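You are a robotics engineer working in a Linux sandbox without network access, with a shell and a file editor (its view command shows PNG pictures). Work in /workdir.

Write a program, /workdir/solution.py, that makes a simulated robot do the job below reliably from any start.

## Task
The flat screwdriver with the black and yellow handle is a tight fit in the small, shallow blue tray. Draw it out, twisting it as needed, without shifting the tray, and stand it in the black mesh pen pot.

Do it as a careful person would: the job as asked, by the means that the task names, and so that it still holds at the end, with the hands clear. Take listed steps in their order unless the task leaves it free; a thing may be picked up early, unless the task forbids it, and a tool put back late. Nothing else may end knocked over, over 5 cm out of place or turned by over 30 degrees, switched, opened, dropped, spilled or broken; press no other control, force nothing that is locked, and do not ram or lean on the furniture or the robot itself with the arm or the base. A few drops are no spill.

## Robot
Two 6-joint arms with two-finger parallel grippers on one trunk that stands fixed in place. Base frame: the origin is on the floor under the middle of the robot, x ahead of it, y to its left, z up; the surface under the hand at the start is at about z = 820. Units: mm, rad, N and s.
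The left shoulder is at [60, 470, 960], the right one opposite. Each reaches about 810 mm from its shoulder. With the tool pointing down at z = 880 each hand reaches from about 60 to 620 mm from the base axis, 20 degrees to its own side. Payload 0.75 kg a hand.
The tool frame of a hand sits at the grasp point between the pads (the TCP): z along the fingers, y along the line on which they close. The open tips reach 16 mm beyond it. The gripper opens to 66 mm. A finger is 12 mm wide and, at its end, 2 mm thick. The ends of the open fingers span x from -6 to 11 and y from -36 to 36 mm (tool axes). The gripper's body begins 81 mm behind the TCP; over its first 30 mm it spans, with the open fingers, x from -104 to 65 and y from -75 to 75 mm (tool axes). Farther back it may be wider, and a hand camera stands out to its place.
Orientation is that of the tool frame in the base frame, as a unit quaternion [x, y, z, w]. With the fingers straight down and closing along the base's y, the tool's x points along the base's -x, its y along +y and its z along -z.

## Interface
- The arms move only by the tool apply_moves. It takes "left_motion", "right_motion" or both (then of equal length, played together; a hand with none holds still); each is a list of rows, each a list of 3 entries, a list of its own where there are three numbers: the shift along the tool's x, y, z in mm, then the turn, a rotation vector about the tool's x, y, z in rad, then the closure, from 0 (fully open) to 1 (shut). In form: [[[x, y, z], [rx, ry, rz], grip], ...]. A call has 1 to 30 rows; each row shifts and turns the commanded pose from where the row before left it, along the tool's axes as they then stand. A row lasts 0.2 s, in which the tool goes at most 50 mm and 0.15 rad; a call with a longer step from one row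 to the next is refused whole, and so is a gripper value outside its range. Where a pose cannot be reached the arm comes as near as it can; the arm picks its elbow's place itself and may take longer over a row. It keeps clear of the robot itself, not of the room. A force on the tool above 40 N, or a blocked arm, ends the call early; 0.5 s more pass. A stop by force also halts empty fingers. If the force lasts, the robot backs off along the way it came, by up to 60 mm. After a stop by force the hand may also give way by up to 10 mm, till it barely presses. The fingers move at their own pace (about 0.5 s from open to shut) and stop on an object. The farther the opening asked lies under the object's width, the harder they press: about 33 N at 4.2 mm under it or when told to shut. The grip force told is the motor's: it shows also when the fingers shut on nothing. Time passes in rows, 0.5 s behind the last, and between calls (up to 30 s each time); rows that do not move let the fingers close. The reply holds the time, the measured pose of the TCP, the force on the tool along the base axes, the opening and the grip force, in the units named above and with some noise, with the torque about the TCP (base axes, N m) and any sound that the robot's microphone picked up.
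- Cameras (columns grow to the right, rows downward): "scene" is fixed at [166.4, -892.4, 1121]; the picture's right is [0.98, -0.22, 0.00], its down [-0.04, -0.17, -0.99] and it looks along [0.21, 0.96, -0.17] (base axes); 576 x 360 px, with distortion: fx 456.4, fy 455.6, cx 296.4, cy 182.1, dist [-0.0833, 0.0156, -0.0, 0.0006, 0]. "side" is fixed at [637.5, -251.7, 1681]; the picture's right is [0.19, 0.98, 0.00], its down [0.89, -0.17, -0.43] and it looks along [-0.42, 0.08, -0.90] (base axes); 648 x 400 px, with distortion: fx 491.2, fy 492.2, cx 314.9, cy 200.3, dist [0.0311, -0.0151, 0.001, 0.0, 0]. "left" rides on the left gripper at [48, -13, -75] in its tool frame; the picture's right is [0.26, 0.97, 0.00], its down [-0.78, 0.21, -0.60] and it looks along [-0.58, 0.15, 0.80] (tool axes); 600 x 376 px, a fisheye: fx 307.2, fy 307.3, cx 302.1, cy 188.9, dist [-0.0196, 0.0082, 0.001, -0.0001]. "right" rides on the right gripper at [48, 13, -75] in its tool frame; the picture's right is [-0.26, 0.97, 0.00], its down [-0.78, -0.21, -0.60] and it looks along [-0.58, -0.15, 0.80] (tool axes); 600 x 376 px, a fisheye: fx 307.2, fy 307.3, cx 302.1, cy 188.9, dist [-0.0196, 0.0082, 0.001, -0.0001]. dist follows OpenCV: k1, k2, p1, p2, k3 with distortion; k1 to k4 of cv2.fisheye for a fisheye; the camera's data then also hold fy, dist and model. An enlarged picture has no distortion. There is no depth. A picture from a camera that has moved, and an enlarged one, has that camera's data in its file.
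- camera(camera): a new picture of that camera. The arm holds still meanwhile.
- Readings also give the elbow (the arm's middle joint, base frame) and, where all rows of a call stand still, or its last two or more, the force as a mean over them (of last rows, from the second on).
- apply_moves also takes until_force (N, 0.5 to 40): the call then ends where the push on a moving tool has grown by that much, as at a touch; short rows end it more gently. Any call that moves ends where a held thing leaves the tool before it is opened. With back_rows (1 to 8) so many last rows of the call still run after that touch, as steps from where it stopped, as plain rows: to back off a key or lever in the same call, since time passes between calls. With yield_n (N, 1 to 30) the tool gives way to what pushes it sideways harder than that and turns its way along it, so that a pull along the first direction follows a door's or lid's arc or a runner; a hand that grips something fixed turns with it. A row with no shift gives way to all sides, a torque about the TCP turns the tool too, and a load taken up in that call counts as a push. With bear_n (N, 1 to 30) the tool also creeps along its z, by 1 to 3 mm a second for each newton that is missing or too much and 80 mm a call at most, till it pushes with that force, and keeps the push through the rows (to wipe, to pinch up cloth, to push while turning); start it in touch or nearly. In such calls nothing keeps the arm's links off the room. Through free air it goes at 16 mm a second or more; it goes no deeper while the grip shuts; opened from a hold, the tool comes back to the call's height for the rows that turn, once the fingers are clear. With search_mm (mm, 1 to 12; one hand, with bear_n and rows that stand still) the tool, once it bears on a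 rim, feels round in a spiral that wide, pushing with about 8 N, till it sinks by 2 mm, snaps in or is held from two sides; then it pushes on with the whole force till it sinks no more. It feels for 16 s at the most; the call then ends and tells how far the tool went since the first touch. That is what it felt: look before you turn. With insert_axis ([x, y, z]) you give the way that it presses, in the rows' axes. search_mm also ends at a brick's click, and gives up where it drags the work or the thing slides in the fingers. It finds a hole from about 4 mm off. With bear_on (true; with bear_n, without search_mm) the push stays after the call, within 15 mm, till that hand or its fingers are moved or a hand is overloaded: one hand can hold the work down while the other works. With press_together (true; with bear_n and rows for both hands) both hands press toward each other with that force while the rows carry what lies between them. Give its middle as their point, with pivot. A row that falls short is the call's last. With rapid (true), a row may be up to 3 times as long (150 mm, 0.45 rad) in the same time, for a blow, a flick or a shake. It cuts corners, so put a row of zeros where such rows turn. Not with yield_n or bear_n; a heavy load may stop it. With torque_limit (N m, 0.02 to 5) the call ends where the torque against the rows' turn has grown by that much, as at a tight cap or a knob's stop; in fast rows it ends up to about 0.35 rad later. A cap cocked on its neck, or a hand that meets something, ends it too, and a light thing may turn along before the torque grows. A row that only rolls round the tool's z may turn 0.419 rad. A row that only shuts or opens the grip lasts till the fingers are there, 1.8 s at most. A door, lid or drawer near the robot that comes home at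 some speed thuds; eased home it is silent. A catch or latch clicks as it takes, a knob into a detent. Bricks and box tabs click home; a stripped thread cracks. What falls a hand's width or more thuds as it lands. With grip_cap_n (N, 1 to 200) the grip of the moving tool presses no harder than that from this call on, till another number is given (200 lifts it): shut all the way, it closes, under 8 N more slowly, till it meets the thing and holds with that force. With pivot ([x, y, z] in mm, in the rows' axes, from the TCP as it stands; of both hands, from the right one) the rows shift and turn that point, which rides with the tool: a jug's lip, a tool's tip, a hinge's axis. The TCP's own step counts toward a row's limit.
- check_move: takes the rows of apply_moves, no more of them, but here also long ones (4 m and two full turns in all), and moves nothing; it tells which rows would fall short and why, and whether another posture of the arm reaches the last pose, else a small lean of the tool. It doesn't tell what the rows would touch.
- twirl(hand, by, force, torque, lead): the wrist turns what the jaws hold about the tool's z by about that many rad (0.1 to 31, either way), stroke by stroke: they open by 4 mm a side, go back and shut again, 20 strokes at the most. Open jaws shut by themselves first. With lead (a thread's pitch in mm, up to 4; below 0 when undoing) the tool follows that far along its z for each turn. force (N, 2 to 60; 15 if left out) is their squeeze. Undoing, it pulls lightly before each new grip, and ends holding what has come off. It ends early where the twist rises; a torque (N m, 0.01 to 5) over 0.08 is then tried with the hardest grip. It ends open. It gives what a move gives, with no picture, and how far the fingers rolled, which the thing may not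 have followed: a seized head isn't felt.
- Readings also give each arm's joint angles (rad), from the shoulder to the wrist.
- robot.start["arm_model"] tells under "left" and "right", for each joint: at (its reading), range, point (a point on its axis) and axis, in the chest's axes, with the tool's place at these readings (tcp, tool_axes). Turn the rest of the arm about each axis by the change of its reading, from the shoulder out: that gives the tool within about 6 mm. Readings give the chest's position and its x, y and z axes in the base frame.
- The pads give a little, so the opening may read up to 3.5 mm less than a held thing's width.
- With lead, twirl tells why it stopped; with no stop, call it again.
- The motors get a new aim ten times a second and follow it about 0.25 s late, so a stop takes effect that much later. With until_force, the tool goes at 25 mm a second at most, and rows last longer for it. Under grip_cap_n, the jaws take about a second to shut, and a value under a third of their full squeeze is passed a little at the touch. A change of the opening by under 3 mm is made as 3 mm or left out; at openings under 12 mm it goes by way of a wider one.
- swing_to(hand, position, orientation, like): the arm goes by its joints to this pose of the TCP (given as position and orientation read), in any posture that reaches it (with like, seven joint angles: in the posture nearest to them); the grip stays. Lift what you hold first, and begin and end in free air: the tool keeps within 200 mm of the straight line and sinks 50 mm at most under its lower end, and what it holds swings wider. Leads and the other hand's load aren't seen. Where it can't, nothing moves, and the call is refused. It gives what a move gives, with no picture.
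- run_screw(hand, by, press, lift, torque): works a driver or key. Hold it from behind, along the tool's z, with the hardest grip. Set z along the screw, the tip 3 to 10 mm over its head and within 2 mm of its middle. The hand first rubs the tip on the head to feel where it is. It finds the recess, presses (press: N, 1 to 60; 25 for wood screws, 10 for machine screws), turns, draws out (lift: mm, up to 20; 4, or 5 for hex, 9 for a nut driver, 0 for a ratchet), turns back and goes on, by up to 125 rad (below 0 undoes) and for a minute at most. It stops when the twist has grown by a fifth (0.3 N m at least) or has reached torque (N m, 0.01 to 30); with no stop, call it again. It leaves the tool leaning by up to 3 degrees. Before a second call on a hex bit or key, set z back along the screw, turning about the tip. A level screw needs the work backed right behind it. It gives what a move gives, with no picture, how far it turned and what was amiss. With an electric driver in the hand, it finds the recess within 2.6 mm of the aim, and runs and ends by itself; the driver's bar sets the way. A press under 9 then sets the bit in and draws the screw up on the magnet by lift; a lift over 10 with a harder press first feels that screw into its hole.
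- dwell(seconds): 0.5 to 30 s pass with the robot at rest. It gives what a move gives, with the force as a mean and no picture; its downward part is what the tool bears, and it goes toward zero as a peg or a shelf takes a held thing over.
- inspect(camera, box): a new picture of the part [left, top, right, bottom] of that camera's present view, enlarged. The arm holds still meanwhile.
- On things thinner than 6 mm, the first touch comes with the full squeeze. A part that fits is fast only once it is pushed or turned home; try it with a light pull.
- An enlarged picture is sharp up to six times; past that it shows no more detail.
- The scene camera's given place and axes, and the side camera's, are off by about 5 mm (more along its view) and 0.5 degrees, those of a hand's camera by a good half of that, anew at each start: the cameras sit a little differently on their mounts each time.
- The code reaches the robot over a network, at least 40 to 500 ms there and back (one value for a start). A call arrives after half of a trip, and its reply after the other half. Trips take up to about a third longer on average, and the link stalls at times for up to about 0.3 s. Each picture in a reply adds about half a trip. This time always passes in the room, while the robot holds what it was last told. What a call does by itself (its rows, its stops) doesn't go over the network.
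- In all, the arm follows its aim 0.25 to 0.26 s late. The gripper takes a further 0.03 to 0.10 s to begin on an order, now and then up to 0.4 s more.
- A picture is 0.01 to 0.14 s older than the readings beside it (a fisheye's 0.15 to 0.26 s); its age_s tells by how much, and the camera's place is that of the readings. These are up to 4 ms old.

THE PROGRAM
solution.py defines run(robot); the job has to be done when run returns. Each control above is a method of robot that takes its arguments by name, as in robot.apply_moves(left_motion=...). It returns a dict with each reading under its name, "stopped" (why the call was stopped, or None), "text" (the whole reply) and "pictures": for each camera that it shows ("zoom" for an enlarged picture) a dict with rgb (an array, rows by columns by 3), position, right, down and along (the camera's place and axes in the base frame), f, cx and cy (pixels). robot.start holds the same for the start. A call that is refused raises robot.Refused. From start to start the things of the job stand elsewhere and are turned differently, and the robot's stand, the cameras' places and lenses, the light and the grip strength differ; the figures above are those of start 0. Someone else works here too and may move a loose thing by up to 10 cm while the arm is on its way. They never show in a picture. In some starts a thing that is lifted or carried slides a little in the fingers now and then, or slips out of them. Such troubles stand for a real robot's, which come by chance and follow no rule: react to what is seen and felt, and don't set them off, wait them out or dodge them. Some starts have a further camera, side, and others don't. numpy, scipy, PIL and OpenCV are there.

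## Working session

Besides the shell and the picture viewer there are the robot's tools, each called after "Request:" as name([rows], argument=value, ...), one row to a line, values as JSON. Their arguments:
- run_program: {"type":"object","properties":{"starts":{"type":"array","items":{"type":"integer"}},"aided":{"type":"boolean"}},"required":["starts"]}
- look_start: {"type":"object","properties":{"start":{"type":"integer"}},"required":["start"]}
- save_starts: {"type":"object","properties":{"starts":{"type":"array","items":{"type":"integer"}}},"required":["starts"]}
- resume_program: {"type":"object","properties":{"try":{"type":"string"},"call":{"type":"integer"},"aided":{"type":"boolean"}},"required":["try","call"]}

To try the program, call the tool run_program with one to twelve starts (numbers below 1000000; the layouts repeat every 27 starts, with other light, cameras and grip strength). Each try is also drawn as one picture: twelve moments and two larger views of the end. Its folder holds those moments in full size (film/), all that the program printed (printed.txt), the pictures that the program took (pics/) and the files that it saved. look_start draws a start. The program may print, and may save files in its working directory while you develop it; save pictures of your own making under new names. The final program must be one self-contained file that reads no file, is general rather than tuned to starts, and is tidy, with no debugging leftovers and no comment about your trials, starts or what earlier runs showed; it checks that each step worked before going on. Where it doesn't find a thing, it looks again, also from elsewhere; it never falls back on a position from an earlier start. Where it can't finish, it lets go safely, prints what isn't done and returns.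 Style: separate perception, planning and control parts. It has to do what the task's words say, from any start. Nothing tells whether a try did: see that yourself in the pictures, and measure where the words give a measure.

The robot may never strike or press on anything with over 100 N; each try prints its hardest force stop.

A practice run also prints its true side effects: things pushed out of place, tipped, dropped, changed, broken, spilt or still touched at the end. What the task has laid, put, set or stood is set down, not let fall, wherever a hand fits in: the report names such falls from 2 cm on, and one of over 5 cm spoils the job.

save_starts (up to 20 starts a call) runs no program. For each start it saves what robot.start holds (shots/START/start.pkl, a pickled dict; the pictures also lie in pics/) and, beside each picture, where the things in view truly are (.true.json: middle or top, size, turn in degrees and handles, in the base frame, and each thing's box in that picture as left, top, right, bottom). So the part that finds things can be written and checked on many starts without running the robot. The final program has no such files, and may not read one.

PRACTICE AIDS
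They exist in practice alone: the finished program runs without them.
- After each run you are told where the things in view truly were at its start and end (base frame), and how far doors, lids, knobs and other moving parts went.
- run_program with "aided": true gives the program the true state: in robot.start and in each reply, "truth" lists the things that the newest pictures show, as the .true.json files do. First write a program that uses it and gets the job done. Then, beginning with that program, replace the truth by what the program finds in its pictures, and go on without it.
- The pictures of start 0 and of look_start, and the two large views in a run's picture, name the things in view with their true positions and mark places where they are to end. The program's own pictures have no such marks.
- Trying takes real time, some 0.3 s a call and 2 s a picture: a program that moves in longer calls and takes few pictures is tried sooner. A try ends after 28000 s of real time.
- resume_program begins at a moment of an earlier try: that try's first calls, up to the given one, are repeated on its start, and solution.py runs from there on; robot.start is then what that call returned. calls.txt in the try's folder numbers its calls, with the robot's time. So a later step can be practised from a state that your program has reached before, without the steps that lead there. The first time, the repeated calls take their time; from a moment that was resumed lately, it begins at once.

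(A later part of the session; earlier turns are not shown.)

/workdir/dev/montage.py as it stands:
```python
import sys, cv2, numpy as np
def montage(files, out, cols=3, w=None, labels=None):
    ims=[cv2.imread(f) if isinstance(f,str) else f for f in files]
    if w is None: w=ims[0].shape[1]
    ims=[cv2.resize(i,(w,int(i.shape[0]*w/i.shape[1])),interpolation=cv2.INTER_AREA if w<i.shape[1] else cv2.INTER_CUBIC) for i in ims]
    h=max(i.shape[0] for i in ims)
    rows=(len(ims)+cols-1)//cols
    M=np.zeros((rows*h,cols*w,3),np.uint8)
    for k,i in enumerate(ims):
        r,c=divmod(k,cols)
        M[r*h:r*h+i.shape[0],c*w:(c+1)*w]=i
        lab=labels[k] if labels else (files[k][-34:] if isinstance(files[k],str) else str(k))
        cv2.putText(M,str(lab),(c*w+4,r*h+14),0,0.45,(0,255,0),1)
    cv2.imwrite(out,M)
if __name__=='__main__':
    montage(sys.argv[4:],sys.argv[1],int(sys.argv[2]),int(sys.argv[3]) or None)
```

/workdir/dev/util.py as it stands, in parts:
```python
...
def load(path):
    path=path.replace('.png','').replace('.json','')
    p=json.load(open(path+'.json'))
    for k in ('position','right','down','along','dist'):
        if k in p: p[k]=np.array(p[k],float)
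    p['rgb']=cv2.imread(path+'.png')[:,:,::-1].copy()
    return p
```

```bash
cd /workdir && python3 -c "
import json,glob,os,pickle
for s in sorted(int(x) for x in os.listdir('shots')):
    if s<100: continue
    th={}
    for f in glob.glob(f'shots/{s}/pics/*.true.json'):
        for t in json.load(open(f))['things']: th[t['name']]=t
    st=pickle.load(open(f'shots/{s}/start.pkl','rb'))
    print(s,s%27, 'side' in st['pictures'], 'L',st['left_position'], 'R',st['right_position'], 'tray',th['parts tray']['centre'],th['parts tray']['yaw'],'pot',th['pen pot']['centre'][:2], th['flat screwdriver']['yaw'], st['pictures']['scene']['position'])
"
cat > dev/exp_base.py <<'E'
import numpy as np, cv2, time, pickle
from scipy.spatial.transform import Rotation as Rot
np.set_printoptions(precision=1, suppress=True, linewidth=200)
def unit(v): v=np.asarray(v,float); return v/np.linalg.norm(v)
def things(r): return {t['name']:t for t in r.get('truth',[])}
def Rz(a): return Rot.from_rotvec([0,0,a]).as_matrix()
def Ry(a): return Rot.from_rotvec([0,a,0]).as_matrix()
LO=np.array([-3.054,-1.815,0.035,-3.054,-1.83,-3.054]); HI=np.array([3.054,1.22,3.106,3.054,2.199,3.054])
class Kin:
    def __init__(s,side):
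        s.sg=1 if side=='right' else -1; s.S=np.array([60,-470.*s.sg,960])
    def fk(s,q):
        A=Rz(s.sg*q[0])@Ry(q[1]); e=s.S+A@[59.55,0,300]; B=A@Ry(q[2]); w=e+B@[0,0,300]
        R=B@Rz(s.sg*q[3])@Ry(q[4])@Rz(s.sg*q[5]); return w+R@[0,0,199.8],R
    def ik(s,p,R):
        w=p-R@[0,0,199.8]-s.S; a=np.arctan2(w[1],w[0]); r=np.hypot(w[0],w[1]); L=np.linalg.norm(w)
        l1=np.hypot(59.55,300); off=np.arctan2(59.55,300); c=(L*L-l1*l1-9e4)/(600*l1)
        if abs(c)>1: return []
        b=np.arccos(c); q4=b+off; q2=np.arctan2(r,w[2])-np.arctan2(300*np.sin(b),l1+300*np.cos(b))-off
        W=(Rz(a)@Ry(q2+q4)).T@R; out=[]
        for f in (1,-1):
            q6=f*np.arccos(np.clip(W[2,2],-1,1)); q5=np.arctan2(f*W[1,2],f*W[0,2]); q7=np.arctan2(f*W[2,1],-f*W[2,0])
            q=np.array([s.sg*a,q2,q4,s.sg*q5,q6,s.sg*q7])
            if np.all(q>LO) and np.all(q<HI): out.append(q)
        return out
    def near(s,p,R,q0):
        o=s.ik(p,R); return min(o,key=lambda q:np.abs(q-q0).sum()) if o else None
LOG=[]
class Arm:
    def __init__(s,robot,side):
        s.robot,s.side=robot,side; s.K=Kin(side); s.read(robot.start); s.cp,s.cR=s.p.copy(),s.R.copy(); s.grip=0.; s.cq=s.q.copy()
    def read(s,r):
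        s.last=r
        s.p=np.array(r[s.side+'_position']); s.R=Rot.from_quat(r[s.side+'_orientation']).as_matrix()
        s.q=np.delete(r[s.side+'_joint angles'],2); s.open=r[s.side+'_opening']; s.F=np.array(r[s.side+'_force'])
    def play(s,poses,hold=0,**kw):
        rows=[]
        for p,R in poses:
            rows.append([(s.cR.T@(p-s.cp)).tolist(),Rot.from_matrix(s.cR.T@R).as_rotvec().tolist(),s.grip]); s.cp,s.cR=p,R
        rows+=[[[0,0,0],[0,0,0],s.grip]]*hold
        for i in range(0,len(rows),30):
            r=s.robot.apply_moves(**{s.side+'_motion':rows[i:i+30]},**kw); s.read(r)
        q=s.K.near(s.cp,s.cR,s.q); s.cq=s.q if q is None else q
        print(s.side,'t',r['t'],'cmd',s.cp,'err',s.p-s.cp,'q',np.degrees(s.q),'dq',np.degrees(s.q-s.cq).round(2).tolist(),'F',s.F,'open',s.open,'stop',r['stopped'])
        return r
    def go(s,p,R=None,grip=None,step=30,rot=0.12,**kw):
        R=s.cR if R is None else R; p=np.array(p,float)
        if grip is not None: s.grip=grip
        rv=Rot.from_matrix(s.cR.T@R).as_rotvec()
        n=int(max(1,np.ceil(np.linalg.norm(p-s.cp)/step),np.ceil(np.linalg.norm(rv)/rot)))
        return s.play([(s.cp+(p-s.cp)*k/n,s.cR@Rot.from_rotvec(rv*k/n).as_matrix()) for k in range(1,n+1)],**kw)
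    def goq(s,q,**kw):
        n=2
        while True:
            P=[s.K.fk(s.cq+(q-s.cq)*k/n) for k in range(n+1)]
            if all(np.linalg.norm(a[0]-b[0])<35 and Rot.from_matrix(a[1].T@b[1]).magnitude()<0.13 for a,b in zip(P,P[1:])) and np.abs(q-s.cq).max()/n<0.15: break
            n+=1
        return s.play(P[1:],**kw)
    def pic(s,tag,cam=None):
        r=s.robot.camera(camera=cam or s.side); p=r['pictures'][cam or s.side]
        LOG.append(dict(tag=tag,cam=cam or s.side,pic=p,p=s.p,R=s.R,q=s.q,side=s.side,truth=things(r),open=s.open)); return things(r)
def toolR(yaw,a):
    d=np.array([np.cos(yaw),np.sin(yaw),0]); z=np.cos(a)*np.array([0,0,-1.])+np.sin(a)*d
    y=np.array([-np.sin(yaw),np.cos(yaw),0]); return np.stack([np.cross(y,z),y,z],1)
def standR(az,a):
    h=np.array([np.cos(az),np.sin(az),0]); up=np.array([0,0,1.]); z=np.cos(a)*h-np.sin(a)*up; x=np.cos(a)*up+np.sin(a)*h
    return np.stack([x,np.cross(z,x),z],1)
E
python3 - <<'E'
exec(open('dev/exp_base.py').read())
K=Kin('right'); s=pickle.load(open('shots/0/start.pkl','rb'))
for side in ('left','right'):
    K=Kin(side); q=np.delete(s[side+'_joint angles'],2); p,R=K.fk(q); print(p,s[side+'_position'],[ (x-q).round(4).tolist() for x in K.ik(p,R)])
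K=Kin('right')
for D in (520,600,660,700,740):
  for off in (-60,-40,-20,0,20,40,60):
    rad=np.radians(55); P=K.S+[D*np.cos(rad),D*np.sin(rad),0]; R=standR(rad+np.radians(off),np.radians(20))
    P[2]=1105; a=K.ik(P,R); P[2]=984; b=K.ik(P,R)
    print(D,off,[np.degrees(x).round(0).astype(int).tolist() for x in a],[np.degrees(x).round(0).astype(int).tolist() for x in b])
E
```

```text
100 19 True L [277.2, 83.9, 1080.9] R [293.7, -198.3, 1119.4] tray [550.0, -220.0, 845.0] 0.0 pot [484.0, 43.0] 35.0 [ 486.   631.7 1162.2]
101 20 True L [370.1, 194.7, 1010.7] R [331.1, -125.1, 1048.7] tray [550.0, -170.0, 845.0] 0.0 pot [468.0, 170.0] 35.0 [-148.6 -504.1 1123.8]
102 21 True L [323.6, 144.7, 1038.9] R [375.6, -184.2, 1009.5] tray [500.0, -220.0, 845.0] 0.0 pot [407.0, 213.0] 35.0 [1286.5 -585.3 1455.3]
103 22 True L [333.5, 119.3, 1009.9] R [317.4, -724.8, 1007.9] tray [500.0, -220.0, 845.0] 0.0 pot [520.0, 191.0] 35.0 [1330.4 -104.3 1275.8]
104 23 True L [331.8, 124.4, 1030.9] R [311.1, -169.6, 1081.8] tray [450.0, -170.0, 845.0] 0.0 pot [351.0, 89.0] 35.0 [ 977.9 -384.6 1214.8]
105 24 True L [286.7, 45.4, 1059.2] R [426.2, -331.6, 1070.2] tray [450.0, -220.0, 845.0] 0.0 pot [409.0, 51.0] 35.0 [ 199.3 -825.1 1191.4]
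106 25 True L [331.8, 122.9, 1009.4] R [322.9, -146.0, 1009.4] tray [450.0, -170.0, 845.0] 0.0 pot [350.0, 80.0] 35.0 [ 926.9 -424.7 1282.8]
107 26 True L [351.6, 39.2, 1008.9] R [341.2, -242.0, 1032.2] tray [450.0, -170.0, 845.0] 0.0 pot [401.0, -9.0] 35.0 [ 959.8 -360.7 1276.2]
108 0 True L [289.7, 3.4, 1007.6] R [390.3, -408.1, 1085.3] tray [450.0, -220.0, 845.0] 0.0 pot [380.0, -60.0] 35.0 [ 981.7 -525.9 1253.8]
109 1 True L [344.3, 82.8, 1008.3] R [377.8, -263.6, 1038.4] tray [450.0, -220.0, 845.0] 0.0 pot [341.0, 37.0] 35.0 [1074.6 -169.1 1156.1]
112 4 True L [337.4, 107.7, 1029.2] R [314.2, -163.0, 1104.3] tray [500.0, -220.0, 845.0] 0.0 pot [362.0, 143.0] 35.0 [1147.8  -51.2 1159.5]
113 5 True L [296.6, 193.6, 1103.8] R [372.4, -654.1, 1045.1] tray [500.0, -120.0, 845.0] 0.0 pot [419.0, 321.0] 35.0 [-236.9  513.2 1374.9]
114 6 True L [326.0, 139.1, 1044.7] R [301.9, -185.8, 1119.5] tray [500.0, -220.0, 845.0] 0.0 pot [362.0, 141.0] 35.0 [ 306.7  689.7 1289.9]
115 7 True L [332.8, 121.2, 1009.8] R [314.8, -162.1, 1096.7] tray [500.0, -170.0, 845.0] 0.0 pot [428.0, 120.0] 35.0 [ 245.4 1018.4 1250.7]
117 9 True L [285.7, 53.3, 1057.0] R [323.0, -266.2, 1084.0] tray [550.0, -220.0, 845.0] 0.0 pot [495.0, -11.0] 35.0 [ 507.7  581.5 1193.6]
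118 10 True L [347.0, 68.8, 1008.5] R [326.9, -260.7, 1073.3] tray [500.0, -220.0, 845.0] 0.0 pot [456.0, -46.0] 35.0 [1307.5 -525.6 1388.1]
119 11 True L [307.4, 175.9, 1073.8] R [363.3, -669.8, 1046.1] tray [550.0, -120.0, 845.0] 0.0 pot [534.0, 301.0] 35.0 [-264.7  437.6 1273.7]
120 12 True L [333.8, 119.0, 1044.3] R [271.8, -101.0, 1084.0] tray [450.0, -220.0, 845.0] 0.0 pot [503.0, 185.0] 35.0 [ 393.1  745.4 1158. ]
121 13 True L [338.2, 104.8, 1009.0] R [292.3, -199.7, 1121.9] tray [450.0, -220.0, 845.0] 0.0 pot [465.0, 112.0] 35.0 [1064.6 -246.6 1196.4]
[ 287.6   37.9 1055.7] [287.6, 38.1, 1055.5] [[0.0, 0.0, -0.0, -0.0, 0.0, 0.0]]
[ 366.5 -382.9 1120.4] [366.9, -383.3, 1120.6] [[-0.0, 0.0, 0.0, -0.0, -0.0, -0.0]]
520 -60 [[76, 20, 79, -71, 78, -84], [76, 20, 79, 109, -78, 96]] [[76, 28, 91, -76, 73, -65], [76, 28, 91, 104, -73, 115]]
520 -40 [[73, 9, 96, -75, 55, -86], [73, 9, 96, 105, -55, 94]] [[73, 18, 107, -91, 53, -60], [73, 18, 107, 89, -53, 120]]
520 -20 [[66, 0, 106, -79, 29, -91], [66, 0, 106, 101, -29, 89]] [[66, 11, 118, -117, 33, -47], [66, 11, 118, 63, -33, 133]]
520 0 [] []
520 20 [[44, 0, 106, 79, 29, 91], [44, 0, 106, -101, -29, -89]] [[44, 11, 118, 117, 33, 47], [44, 11, 118, -63, -33, -133]]
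520 40 [[37, 9, 96, 75, 55, 86], [37, 9, 96, -105, -55, -94]] [[37, 18, 107, 91, 53, 60], [37, 18, 107, -89, -53, -120]]
520 60 [[34, 20, 79, 71, 78, 84], [34, 20, 79, -109, -78, -96]] [[34, 28, 91, 76, 73, 65], [34, 28, 91, -104, -73, -115]]
600 -60 [[73, 38, 49, -69, 79, -97], [73, 38, 49, 111, -79, 83]] [[73, 42, 65, -74, 73, -77], [73, 42, 65, 106, -73, 103]]
600 -40 [[70, 24, 74, -71, 55, -95], [70, 24, 74, 109, -55, 85]] [[70, 31, 86, -85, 50, -71], [70, 31, 86, 95, -50, 109]]
600 -20 [[64, 15, 87, -70, 29, -102], [64, 15, 87, 110, -29, 78]] [[64, 23, 99, -108, 28, -59], [64, 23, 99, 72, -28, 121]]
600 0 [] []
600 20 [[46, 15, 87, 70, 29, 102], [46, 15, 87, -110, -29, -78]] [[46, 23, 99, 108, 28, 59], [46, 23, 99, -72, -28, -121]]
600 40 [[40, 24, 74, 71, 55, 95], [40, 24, 74, -109, -55, -85]] [[40, 31, 86, 85, 50, 71], [40, 31, 86, -95, -50, -109]]
600 60 [[37, 38, 49, 69, 79, 97], [37, 38, 49, -111, -79, -83]] [[37, 42, 65, 74, 73, 77], [37, 42, 65, -106, -73, -103]]
660 -60 [] [[71, 60, 32, -70, 76, -93], [71, 60, 32, 110, -76, 87]]
660 -40 [[68, 38, 50, -64, 57, -107], [68, 38, 50, 116, -57, 73]] [[68, 42, 66, -78, 50, -83], [68, 42, 66, 102, -50, 97]]
660 -20 [[63, 27, 68, -59, 31, -115], [63, 27, 68, 121, -31, 65]] [[63, 33, 81, -95, 26, -75], [63, 33, 81, 85, -26, 105]]
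660 0 [] []
660 20 [[47, 27, 68, 59, 31, 115], [47, 27, 68, -121, -31, -65]] [[47, 33, 81, 95, 26, 75], [47, 33, 81, -85, -26, -105]]
660 40 [[42, 38, 50, 64, 57, 107], [42, 38, 50, -116, -57, -73]] [[42, 42, 66, 78, 50, 83], [42, 42, 66, -102, -50, -97]]
660 60 [] [[39, 60, 32, 70, 76, 93], [39, 60, 32, -110, -76, -87]]
700 -60 [] []
700 -40 [] [[67, 52, 47, -71, 52, -95], [67, 52, 47, 109, -52, 85]]
700 -20 [[62, 37, 51, -49, 34, -126], [62, 37, 51, 131, -34, 54]] [[62, 41, 67, -82, 26, -89], [62, 41, 67, 98, -26, 91]]
700 0 [] []
700 20 [[48, 37, 51, 49, 34, 126], [48, 37, 51, -131, -34, -54]] [[48, 41, 67, 82, 26, 89], [48, 41, 67, -98, -26, -91]]
700 40 [] [[43, 52, 47, 71, 52, 95], [43, 52, 47, -109, -52, -85]]
700 60 [] []
740 -60 [] []
740 -40 [] []
740 -20 [] [[62, 51, 48, -64, 28, -109], [62, 51, 48, 116, -28, 71]]
740 0 [] []
740 20 [] [[48, 51, 48, 64, 28, 109], [48, 51, 48, -116, -28, -71]]
740 40 [] []
740 60 [] []
```

```bash
cd /workdir && cat dev/exp_base.py > solution.py; cat >> solution.py <<'E'
def run(robot):
    try: go(robot)
    finally: pickle.dump(LOG,open('log.pkl','wb'))
def go(robot):
    T=things(robot.start); A=Arm(robot,'right'); L=Arm(robot,'left')
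    q=L.q.copy(); q[1]=-0.5;q[2]=1.95;q[4]=1.6; L.goq(q); q[0]=0.3; L.goq(q)
    sd=T['flat screwdriver']; yaw=np.radians(sd['yaw']); d=np.array([np.cos(yaw),np.sin(yaw),0])
    g=np.array(sd['centre'])-55*d+[0,0,3]
    R=toolR(yaw,np.radians(15))
    A.go(g+[0,0,150]-50*d,R); A.pic('app')
    A.go(g+[0,0,90]-40*d,R); A.pic('app')
    A.go(g+[0,0,50]-20*d,R); A.pic('app')
    A.go(g+[0,0,25]-8*d,R); A.pic('app')
    A.go(g,R,step=10); A.pic('app')
    A.go(g,R,grip=1,hold=2); A.pic('grip')
    A.go(g+[0,0,60],R,step=10); A.pic('lift')
    A.go(g+[0,0,230],R); A.pic('lift')
    pot=np.array(T['pen pot']['centre']); pot[2]=820
    rad=np.arctan2(pot[1]+470,pot[0]-60); az=rad-np.radians(30); R=standR(az,np.radians(20))
    q=min(A.K.ik(pot+[0,0,98+164+70],R),key=lambda q:abs(q[3])+(q[4]<0)*10)
    A.goq(q); t=A.pic('pot'); print(t['flat screwdriver']); A.pic('pot','scene')
    for h in (98+164+30,98+164,98+164-40,190,175,165,160,155):
        t=A.pic('x','side')['flat screwdriver']; c=np.array(t['centre']); hd=np.array(t['handles'][0]); tip=c+unit(c-hd)*107
        print('tip',tip-pot,t)
        corr=(pot-tip)*[1,1,0] if h>200 else 0
        p=A.cp+corr; p[2]=820+h
        A.go(p,step=10); A.pic('pot')
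    t=A.pic('x','scene'); print(t['flat screwdriver'],t['pen pot'])
    A.go(A.cp,grip=0.3,hold=3); t=A.pic('x','scene'); print(t['flat screwdriver'],t['pen pot'])
    A.go(A.cp,grip=0,hold=3); t=A.pic('x','scene'); print(t['flat screwdriver'],t['pen pot'])
    A.go(A.cp-90*R[:,2],step=10); A.pic('end'); t=A.pic('x','scene'); print(t['flat screwdriver'],t['pen pot'])
    robot.dwell(seconds=3); t=A.pic('x','scene'); print(t['flat screwdriver'],t['pen pot'])
E
```

```text
(no output)
```

Request:
run_program(starts=[10,9], aided=true)

```text
start 10: the program ran to its end; ended at 50 s after 55 calls; force stops 0; side effects: none; picture: runs/006_start10/film.png
truly, at the start (base frame, mm): flat screwdriver middle [493.0, -217.0, 880.0], turned 35.0 degrees; desk pen pot top [456.0, -46.0, 824.0], turned -104.0 degrees; parts tray middle [500.0, -220.0, 845.0], turned 0.0 degrees; pen pot middle [456.0, -46.0, 869.0], turned -104.0 degrees; film roll middle [590.0, -480.0, 990.0], turned 0.0 degrees; tape roll middle [610.0, -80.0, 844.0], turned 0.0 degrees
truly, at the end (base frame, mm): flat screwdriver middle [487.0, -36.0, 930.0], turned -167.0 degrees; desk pen pot top [456.0, -46.0, 824.0], turned -104.0 degrees; parts tray middle [501.0, -219.0, 845.0], turned 0.0 degrees; pen pot middle [456.0, -46.0, 869.0], turned -104.0 degrees; tape roll middle [610.0, -80.0, 844.0], turned 0.0 degrees; tea box middle [770.0, 100.0, 855.0], turned 70.0 degrees
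er', 'centre': [469.0, -40.0, 931.0], 'size': [214.0, 34.0, 31.0], 'yaw': -164.0, 'tilt': 85, 'foot_top_z': [823.0, 1040.0], 'handles': [[475.0, -38.0, 991.0]]}
right t 38.5 cmd [464.7 -40.9 975. ] err [ 0.5  1.7 11.6] q [ 59.   24.9  96.3 -97.9  39.3 -63.5] dq [0.03, -0.78, -0.48, -0.09, -0.12, -0.71] F [0.6 2.  8.5] open 31.3 stop None
{'name': 'flat screwdriver', 'centre': [469.0, -39.0, 931.0], 'size': [214.0, 34.0, 31.0], 'yaw': -162.0, 'tilt': 85, 'foot_top_z': [823.0, 1040.0], 'handles': [[475.0, -37.0, 991.0]]} {'name': 'pen pot', 'centre': [456.0, -46.0, 869.0], 'size': [80.0, 80.0, 98.0], 'yaw': -104.0, 'tilt': 0, 'foot_top_z': [820.0, 918.0]}
right t 41.0 cmd [464.7 -40.9 975. ] err [ 0.5  1.8 11.7] q [ 59.   24.9  96.4 -98.2  39.3 -63.2] dq [0.03, -0.78, -0.42, -0.38, -0.12, -0.42] F [ 0.6 -0.4  0.4] open 46.2 stop None
{'name': 'flat screwdriver', 'centre': [487.0, -36.0, 930.0], 'size': [214.0, 34.0, 31.0], 'yaw': -167.0, 'tilt': 75, 'foot_top_z': [822.0, 1038.0], 'handles': [[502.0, -32.0, 988.0]]} {'name': 'pen pot', 'centre': [456.0, -46.0, 869.0], 'size': [80.0, 80.0, 98.0], 'yaw': -104.0, 'tilt': 0, 'foot_top_z': [820.0, 918.0]}
right t 43.0 cmd [464.7 -40.9 975. ] err [ 0.3  1.1 10.9] q [ 59.   24.9  96.4 -97.6  39.3 -63.8] dq [0.03, -0.78, -0.42, 0.25, -0.12, -1.05] F [-1.6 -3.7 -1.4] open 66.0 stop None
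{'name': 'flat screwdriver', 'centre': [487.0, -36.0, 930.0], 'size': [214.0, 34.0, 31.0], 'yaw': -167.0, 'tilt': 75, 'foot_top_z': [822.0, 1038.0], 'handles': [[502.0, -32.0, 988.0]]} {'name': 'pen pot', 'centre': [456.0, -46.0, 869.0], 'size': [80.0, 80.0, 98.0], 'yaw': -104.0, 'tilt': 0, 'foot_top_z': [820.0, 918.0]}
right t 45.9 cmd [ 383.8  -65.6 1005.8] err [  1.5   2.2 -10.9] q [ 67.4  14.8 109.7 -93.7  46.3 -62.5] dq [-0.21, 1.46, -0.11, -0.55, -0.39, 0.31] F [ 8.1 13.7 -5. ] open 66.0 stop None
{'name': 'flat screwdriver', 'centre': [487.0, -36.0, 930.0], 'size': [214.0, 34.0, 31.0], 'yaw': -167.0, 'tilt': 75, 'foot_top_z': [822.0, 1038.0], 'handles': [[502.0, -32.0, 988.0]]} {'name': 'pen pot', 'centre': [456.0, -46.0, 869.0], 'size': [80.0, 80.0, 98.0], 'yaw': -104.0, 'tilt': 0, 'foot_top_z': [820.0, 918.0]}
{'name': 'flat screwdriver', 'centre': [487.0, -36.0, 930.0], 'size': [214.0, 34.0, 31.0], 'yaw': -167.0, 'tilt': 75, 'foot_top_z': [822.0, 1038.0], 'handles': [[502.0, -32.0, 988.0]]} {'name': 'pen pot', 'centre': [456.0, -46.0, 869.0], 'size': [80.0, 80.0, 98.0], 'yaw': -104.0, 'tilt': 0, 'foot_top_z': [820.0, 918.0]}

start 9: the program ran to its end; ended at 54 s after 55 calls; force stops 0; side effects: none; picture: runs/006_start9/film.png
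truly, at the start (base frame, mm): flat screwdriver middle [543.0, -217.0, 880.0], turned 35.0 degrees; desk pen pot top [495.0, -11.0, 824.0], turned 71.0 degrees; parts tray middle [550.0, -220.0, 845.0], turned 0.0 degrees; pen pot middle [495.0, -11.0, 869.0], turned 71.0 degrees; film roll middle [640.0, -480.0, 990.0], turned 0.0 degrees; tape roll middle [660.0, -80.0, 844.0], turned 0.0 degrees
truly, at the end (base frame, mm): flat screwdriver middle [526.0, -5.0, 930.0], turned -166.0 degrees; desk pen pot top [494.0, -11.0, 824.0], turned 71.0 degrees; parts tray middle [551.0, -221.0, 845.0], turned 1.0 degrees; pen pot middle [494.0, -11.0, 869.0], turned 71.0 degrees; tape roll middle [660.0, -80.0, 844.0], turned 0.0 degrees; tea box middle [820.0, 100.0, 855.0], turned 70.0 degrees
2.5  4.8] {'name': 'flat screwdriver', 'centre': [508.0, -10.0, 931.0], 'size': [214.0, 34.0, 31.0], 'yaw': -165.0, 'tilt': 84, 'foot_top_z': [823.0, 1040.0], 'handles': [[515.0, -8.0, 991.0]]}
right t 41.6 cmd [502.6  -3.3 975. ] err [ 2.7  0.8 17.5] q [ 57.5  33.7  80.1 -89.8  38.4 -74.8] dq [-0.04, -0.88, -1.0, 0.1, 0.31, -1.25] F [ 2.2  2.7 10. ] open 31.4 stop None
{'name': 'flat screwdriver', 'centre': [509.0, -9.0, 931.0], 'size': [214.0, 34.0, 31.0], 'yaw': -164.0, 'tilt': 84, 'foot_top_z': [823.0, 1040.0], 'handles': [[516.0, -7.0, 991.0]]} {'name': 'pen pot', 'centre': [495.0, -11.0, 869.0], 'size': [80.0, 80.0, 98.0], 'yaw': 71.0, 'tilt': 0, 'foot_top_z': [820.0, 918.0]}
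right t 44.1 cmd [502.6  -3.3 975. ] err [2.5 0.6 7. ] q [ 57.5  34.5  80.2 -89.4  38.4 -74.7] dq [-0.04, -0.07, -0.88, 0.5, 0.31, -1.14] F [0.1 1.6 4.1] open 46.6 stop None
{'name': 'flat screwdriver', 'centre': [526.0, -5.0, 930.0], 'size': [214.0, 34.0, 31.0], 'yaw': -166.0, 'tilt': 74, 'foot_top_z': [822.0, 1037.0], 'handles': [[543.0, -1.0, 987.0]]} {'name': 'pen pot', 'centre': [494.0, -11.0, 869.0], 'size': [80.0, 80.0, 98.0], 'yaw': 71.0, 'tilt': 0, 'foot_top_z': [820.0, 918.0]}
right t 46.2 cmd [502.6  -3.3 975. ] err [2.4 0.5 6. ] q [ 57.5  34.5  80.2 -89.4  38.3 -74.5] dq [-0.04, -0.07, -0.88, 0.5, 0.19, -0.91] F [-0.8  1.   4. ] open 65.9 stop None
{'name': 'flat screwdriver', 'centre': [526.0, -5.0, 930.0], 'size': [214.0, 34.0, 31.0], 'yaw': -166.0, 'tilt': 74, 'foot_top_z': [822.0, 1037.0], 'handles': [[543.0, -1.0, 987.0]]} {'name': 'pen pot', 'centre': [494.0, -11.0, 869.0], 'size': [80.0, 80.0, 98.0], 'yaw': 71.0, 'tilt': 0, 'foot_top_z': [820.0, 918.0]}
right t 49.3 cmd [ 421.6  -27.4 1005.8] err [  3.4   3.2 -16.5] q [ 64.8  23.9  95.9 -89.7  44.7 -69.9] dq [-0.19, 2.32, -0.97, -0.02, 0.0, -0.58] F [ 9.1 16.5 -3.5] open 65.9 stop None
{'name': 'flat screwdriver', 'centre': [526.0, -5.0, 930.0], 'size': [214.0, 34.0, 31.0], 'yaw': -166.0, 'tilt': 74, 'foot_top_z': [822.0, 1037.0], 'handles': [[543.0, -1.0, 987.0]]} {'name': 'pen pot', 'centre': [494.0, -11.0, 869.0], 'size': [80.0, 80.0, 98.0], 'yaw': 71.0, 'tilt': 0, 'foot_top_z': [820.0, 918.0]}
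{'name': 'flat screwdriver', 'centre': [526.0, -5.0, 930.0], 'size': [214.0, 34.0, 31.0], 'yaw': -166.0, 'tilt': 74, 'foot_top_z': [822.0, 1037.0], 'handles': [[543.0, -1.0, 987.0]]} {'name': 'pen pot', 'centre': [494.0, -11.0, 869.0], 'size': [80.0, 80.0, 98.0], 'yaw': 71.0, 'tilt': 0, 'foot_top_z': [820.0, 918.0]}
```

```bash
cd /workdir && grep -v "^{'name\|^tip" runs/006_start9/printed.txt | cut -c1-200; grep ^tip runs/006_start9/printed.txt | cut -c1-30; ls runs/006_start9; python3 dev/montage.py dev/m1.png 4 480 $(ls runs/006_start9/pics/*right.png | tail -n +2)
```

```text
left t 2.5 cmd [ 189.7  286.7 1089. ] err [ 0.7 -1.5  0.3] q [ 54.7 -28.2 111.4   0.1  91.7  54.6] dq [0.0, 0.46, -0.34, 0.11, -0.0, 0.0] F [ 4.8 -6.6  7. ] open 65.9 stop None
left t 4.4 cmd [ 274.5  403.6 1089. ] err [-1.3  1.  -1.4] q [ 16.2 -29.  112.3   1.   91.4  53.2] dq [-0.97, -0.34, 0.57, 0.97, -0.29, -1.38] F [ 8.2 -2.6  7. ] open 65.9 stop None
right t 6.4 cmd [ 457.  -277.2 1033. ] err [-4.3 -1.5  0.6] q [ 24.8   5.5  89.4   2.7  70.7 -10.7] dq [0.11, -0.67, 0.61, -0.12, 0.4, 0.19] F [-13.5  -6.9  -4.2] open 65.9 stop None
right t 8.1 cmd [ 465.2 -271.5  973. ] err [ 0.3 -0.4  6.8] q [ 25.    9.4  94.9   2.8  60.4 -10.9] dq [0.02, -0.62, -0.39, -0.18, 0.42, 0.32] F [2.  0.8 7. ] open 65.9 stop None
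right t 9.6 cmd [ 481.6 -260.   933. ] err [-1.1 -0.7  2.2] q [ 25.5  15.5  95.    2.9  54.7 -10.9] dq [0.06, -0.35, 0.13, -0.11, 0.23, 0.12] F [-8.1 -5.3  1.7] open 65.9 stop None
right t 10.8 cmd [ 491.4 -253.1  908. ] err [-1.8 -2.8  1. ] q [ 25.5  19.3  94.5   3.   51.8 -11. ] dq [-0.2, -0.42, 0.37, -0.09, 0.41, -0.09] F [-13.6  -6.1   0. ] open 65.9 stop None
right t 12.5 cmd [ 497.9 -248.5  883. ] err [-1.7 -2.4  1.9] q [ 25.7  22.6  94.4   3.   48.3 -11. ] dq [-0.14, -0.53, 0.45, -0.18, 0.15, -0.06] F [-10.   -5.4   2.5] open 65.9 stop None
right t 14.4 cmd [ 497.9 -248.5  883. ] err [-0.9 -1.7  1.7] q [ 25.8  22.7  94.3   3.1  48.3 -11.1] dq [-0.08, -0.42, 0.34, -0.07, 0.15, -0.18] F [-11.7  -5.6   2.1] open 31.4 stop None
right t 16.6 cmd [ 497.9 -248.5  943. ] err [ -3.2  -1.8 -19. ] q [ 25.7  20.5  89.2   3.   57.7 -10.6] dq [-0.14, 1.71, 0.8, 0.2, -0.3, -0.3] F [ -0.6  -0.4 -10.6] open 31.4 stop None
right t 18.9 cmd [ 497.9 -248.5 1113. ] err [-2.2 -1.1  0. ] q [25.7 17.6 57.4  2.6 90.2 -9.2] dq [-0.14, -0.64, 1.04, 0.22, -0.4, -0.42] F [-18.8  -9.3 -12.7] open 31.4 stop None
right t 25.1 cmd [ 495.  -11. 1152.] err [-2.6 -1.1  1.8] q [  58.1   24.5   62.8  -59.    47.3 -113.9] dq [0.26, -0.15, -0.13, 0.08, 1.04, 0.28] F [-5.2 -7.3 -0.5] open 31.4 stop None
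right t 27.9 cmd [ 506.6   -2.4 1112. ] err [-3.3  1.2  4.7] q [  57.8   27.8   64.6  -63.6   44.2 -107.9] dq [0.58, -0.12, -0.75, 0.21, 1.12, -0.33] F [1.  3.4 6.7] open 31.4 stop None
right t 30.3 cmd [ 507.    -3.9 1082. ] err [-1.   1.   6.2] q [  57.4   28.4   69.3  -68.6   41.7 -101. ] dq [0.31, 0.04, -0.98, 0.77, 0.94, -0.87] F [1.2 4.  5.3] open 31.4 stop None
right t 32.7 cmd [ 502.6   -3.3 1042. ] err [ 1.6 -2.4  3.4] q [ 57.4  29.5  75.7 -77.1  39.6 -89.9] dq [-0.15, -0.26, -0.11, 0.16, 0.37, -0.22] F [1.8 2.1 5.5] open 31.4 stop None
right t 34.8 cmd [ 502.6   -3.3 1010. ] err [ 1.  -1.9  4.8] q [ 57.4  31.5  78.5 -83.1  38.7 -82.3] dq [-0.15, -0.29, -0.24, 0.3, 0.29, -0.42] F [0.2 2.7 4.3] open 31.4 stop None
right t 36.7 cmd [502.6  -3.3 995. ] err [ 2.5 -0.4  5.1] q [ 57.4  32.9  78.9 -85.4  38.5 -79.2] dq [-0.15, -0.03, -0.95, 0.77, 0.32, -0.93] F [1.3 3.4 4.7] open 31.4 stop None
right t 38.3 cmd [502.6  -3.3 985. ] err [ 2.  -0.6  7.8] q [ 57.5  33.4  79.9 -87.6  38.4 -76.7] dq [-0.04, -0.32, -0.58, 0.45, 0.28, -0.82] F [1.  3.5 6.5] open 31.4 stop None
right t 40.0 cmd [502.6  -3.3 980. ] err [ 2.3  0.3 12.8] q [ 57.5  33.5  79.9 -88.6  38.4 -75.8] dq [-0.04, -0.62, -0.88, 0.4, 0.3, -1.07] F [0.3 0.8 8.2] open 31.4 stop None
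right t 41.6 cmd [502.6  -3.3 975. ] err [ 2.7  0.8 17.5] q [ 57.5  33.7  80.1 -89.8  38.4 -74.8] dq [-0.04, -0.88, -1.0, 0.1, 0.31, -1.25] F [ 2.2  2.7 10. ] open 31.4 stop None
right t 44.1 cmd [502.6  -3.3 975. ] err [2.5 0.6 7. ] q [ 57.5  34.5  80.2 -89.4  38.4 -74.7] dq [-0.04, -0.07, -0.88, 0.5, 0.31, -1.14] F [0.1 1.6 4.1] open 46.6 stop None
right t 46.2 cmd [502.6  -3.3 975. ] err [2.4 0.5 6. ] q [ 57.5  34.5  80.2 -89.4  38.3 -74.5] dq [-0.04, -0.07, -0.88, 0.5, 0.19, -0.91] F [-0.8  1.   4. ] open 65.9 stop None
right t 49.3 cmd [ 421.6  -27.4 1005.8] err [  3.4   3.2 -16.5] q [ 64.8  23.9  95.9 -89.7  44.7 -69.9] dq [-0.19, 2.32, -0.97, -0.02, 0.0, -0.58] F [ 9.1 16.5 -3.5] open 65.9 stop None
tip [-11.6  -8.6 166.8] {'name
tip [ -0.4   1.5 128.8] {'name
tip [  4.4  -0.5 100.6] {'name
tip [-0.6 -1.8 57.8] {'name': 
tip [-0.4 -1.8 26.7] {'name': 
tip [ 0.6 -2.5 11.8] {'name': 
tip [ 0.6 -0.8  4.7] {'name': 
tip [ 0.6 -2.5  4.8] {'name': 
calls.txt
film
film.png
log.pkl
pics
printed.txt
solution.py
```

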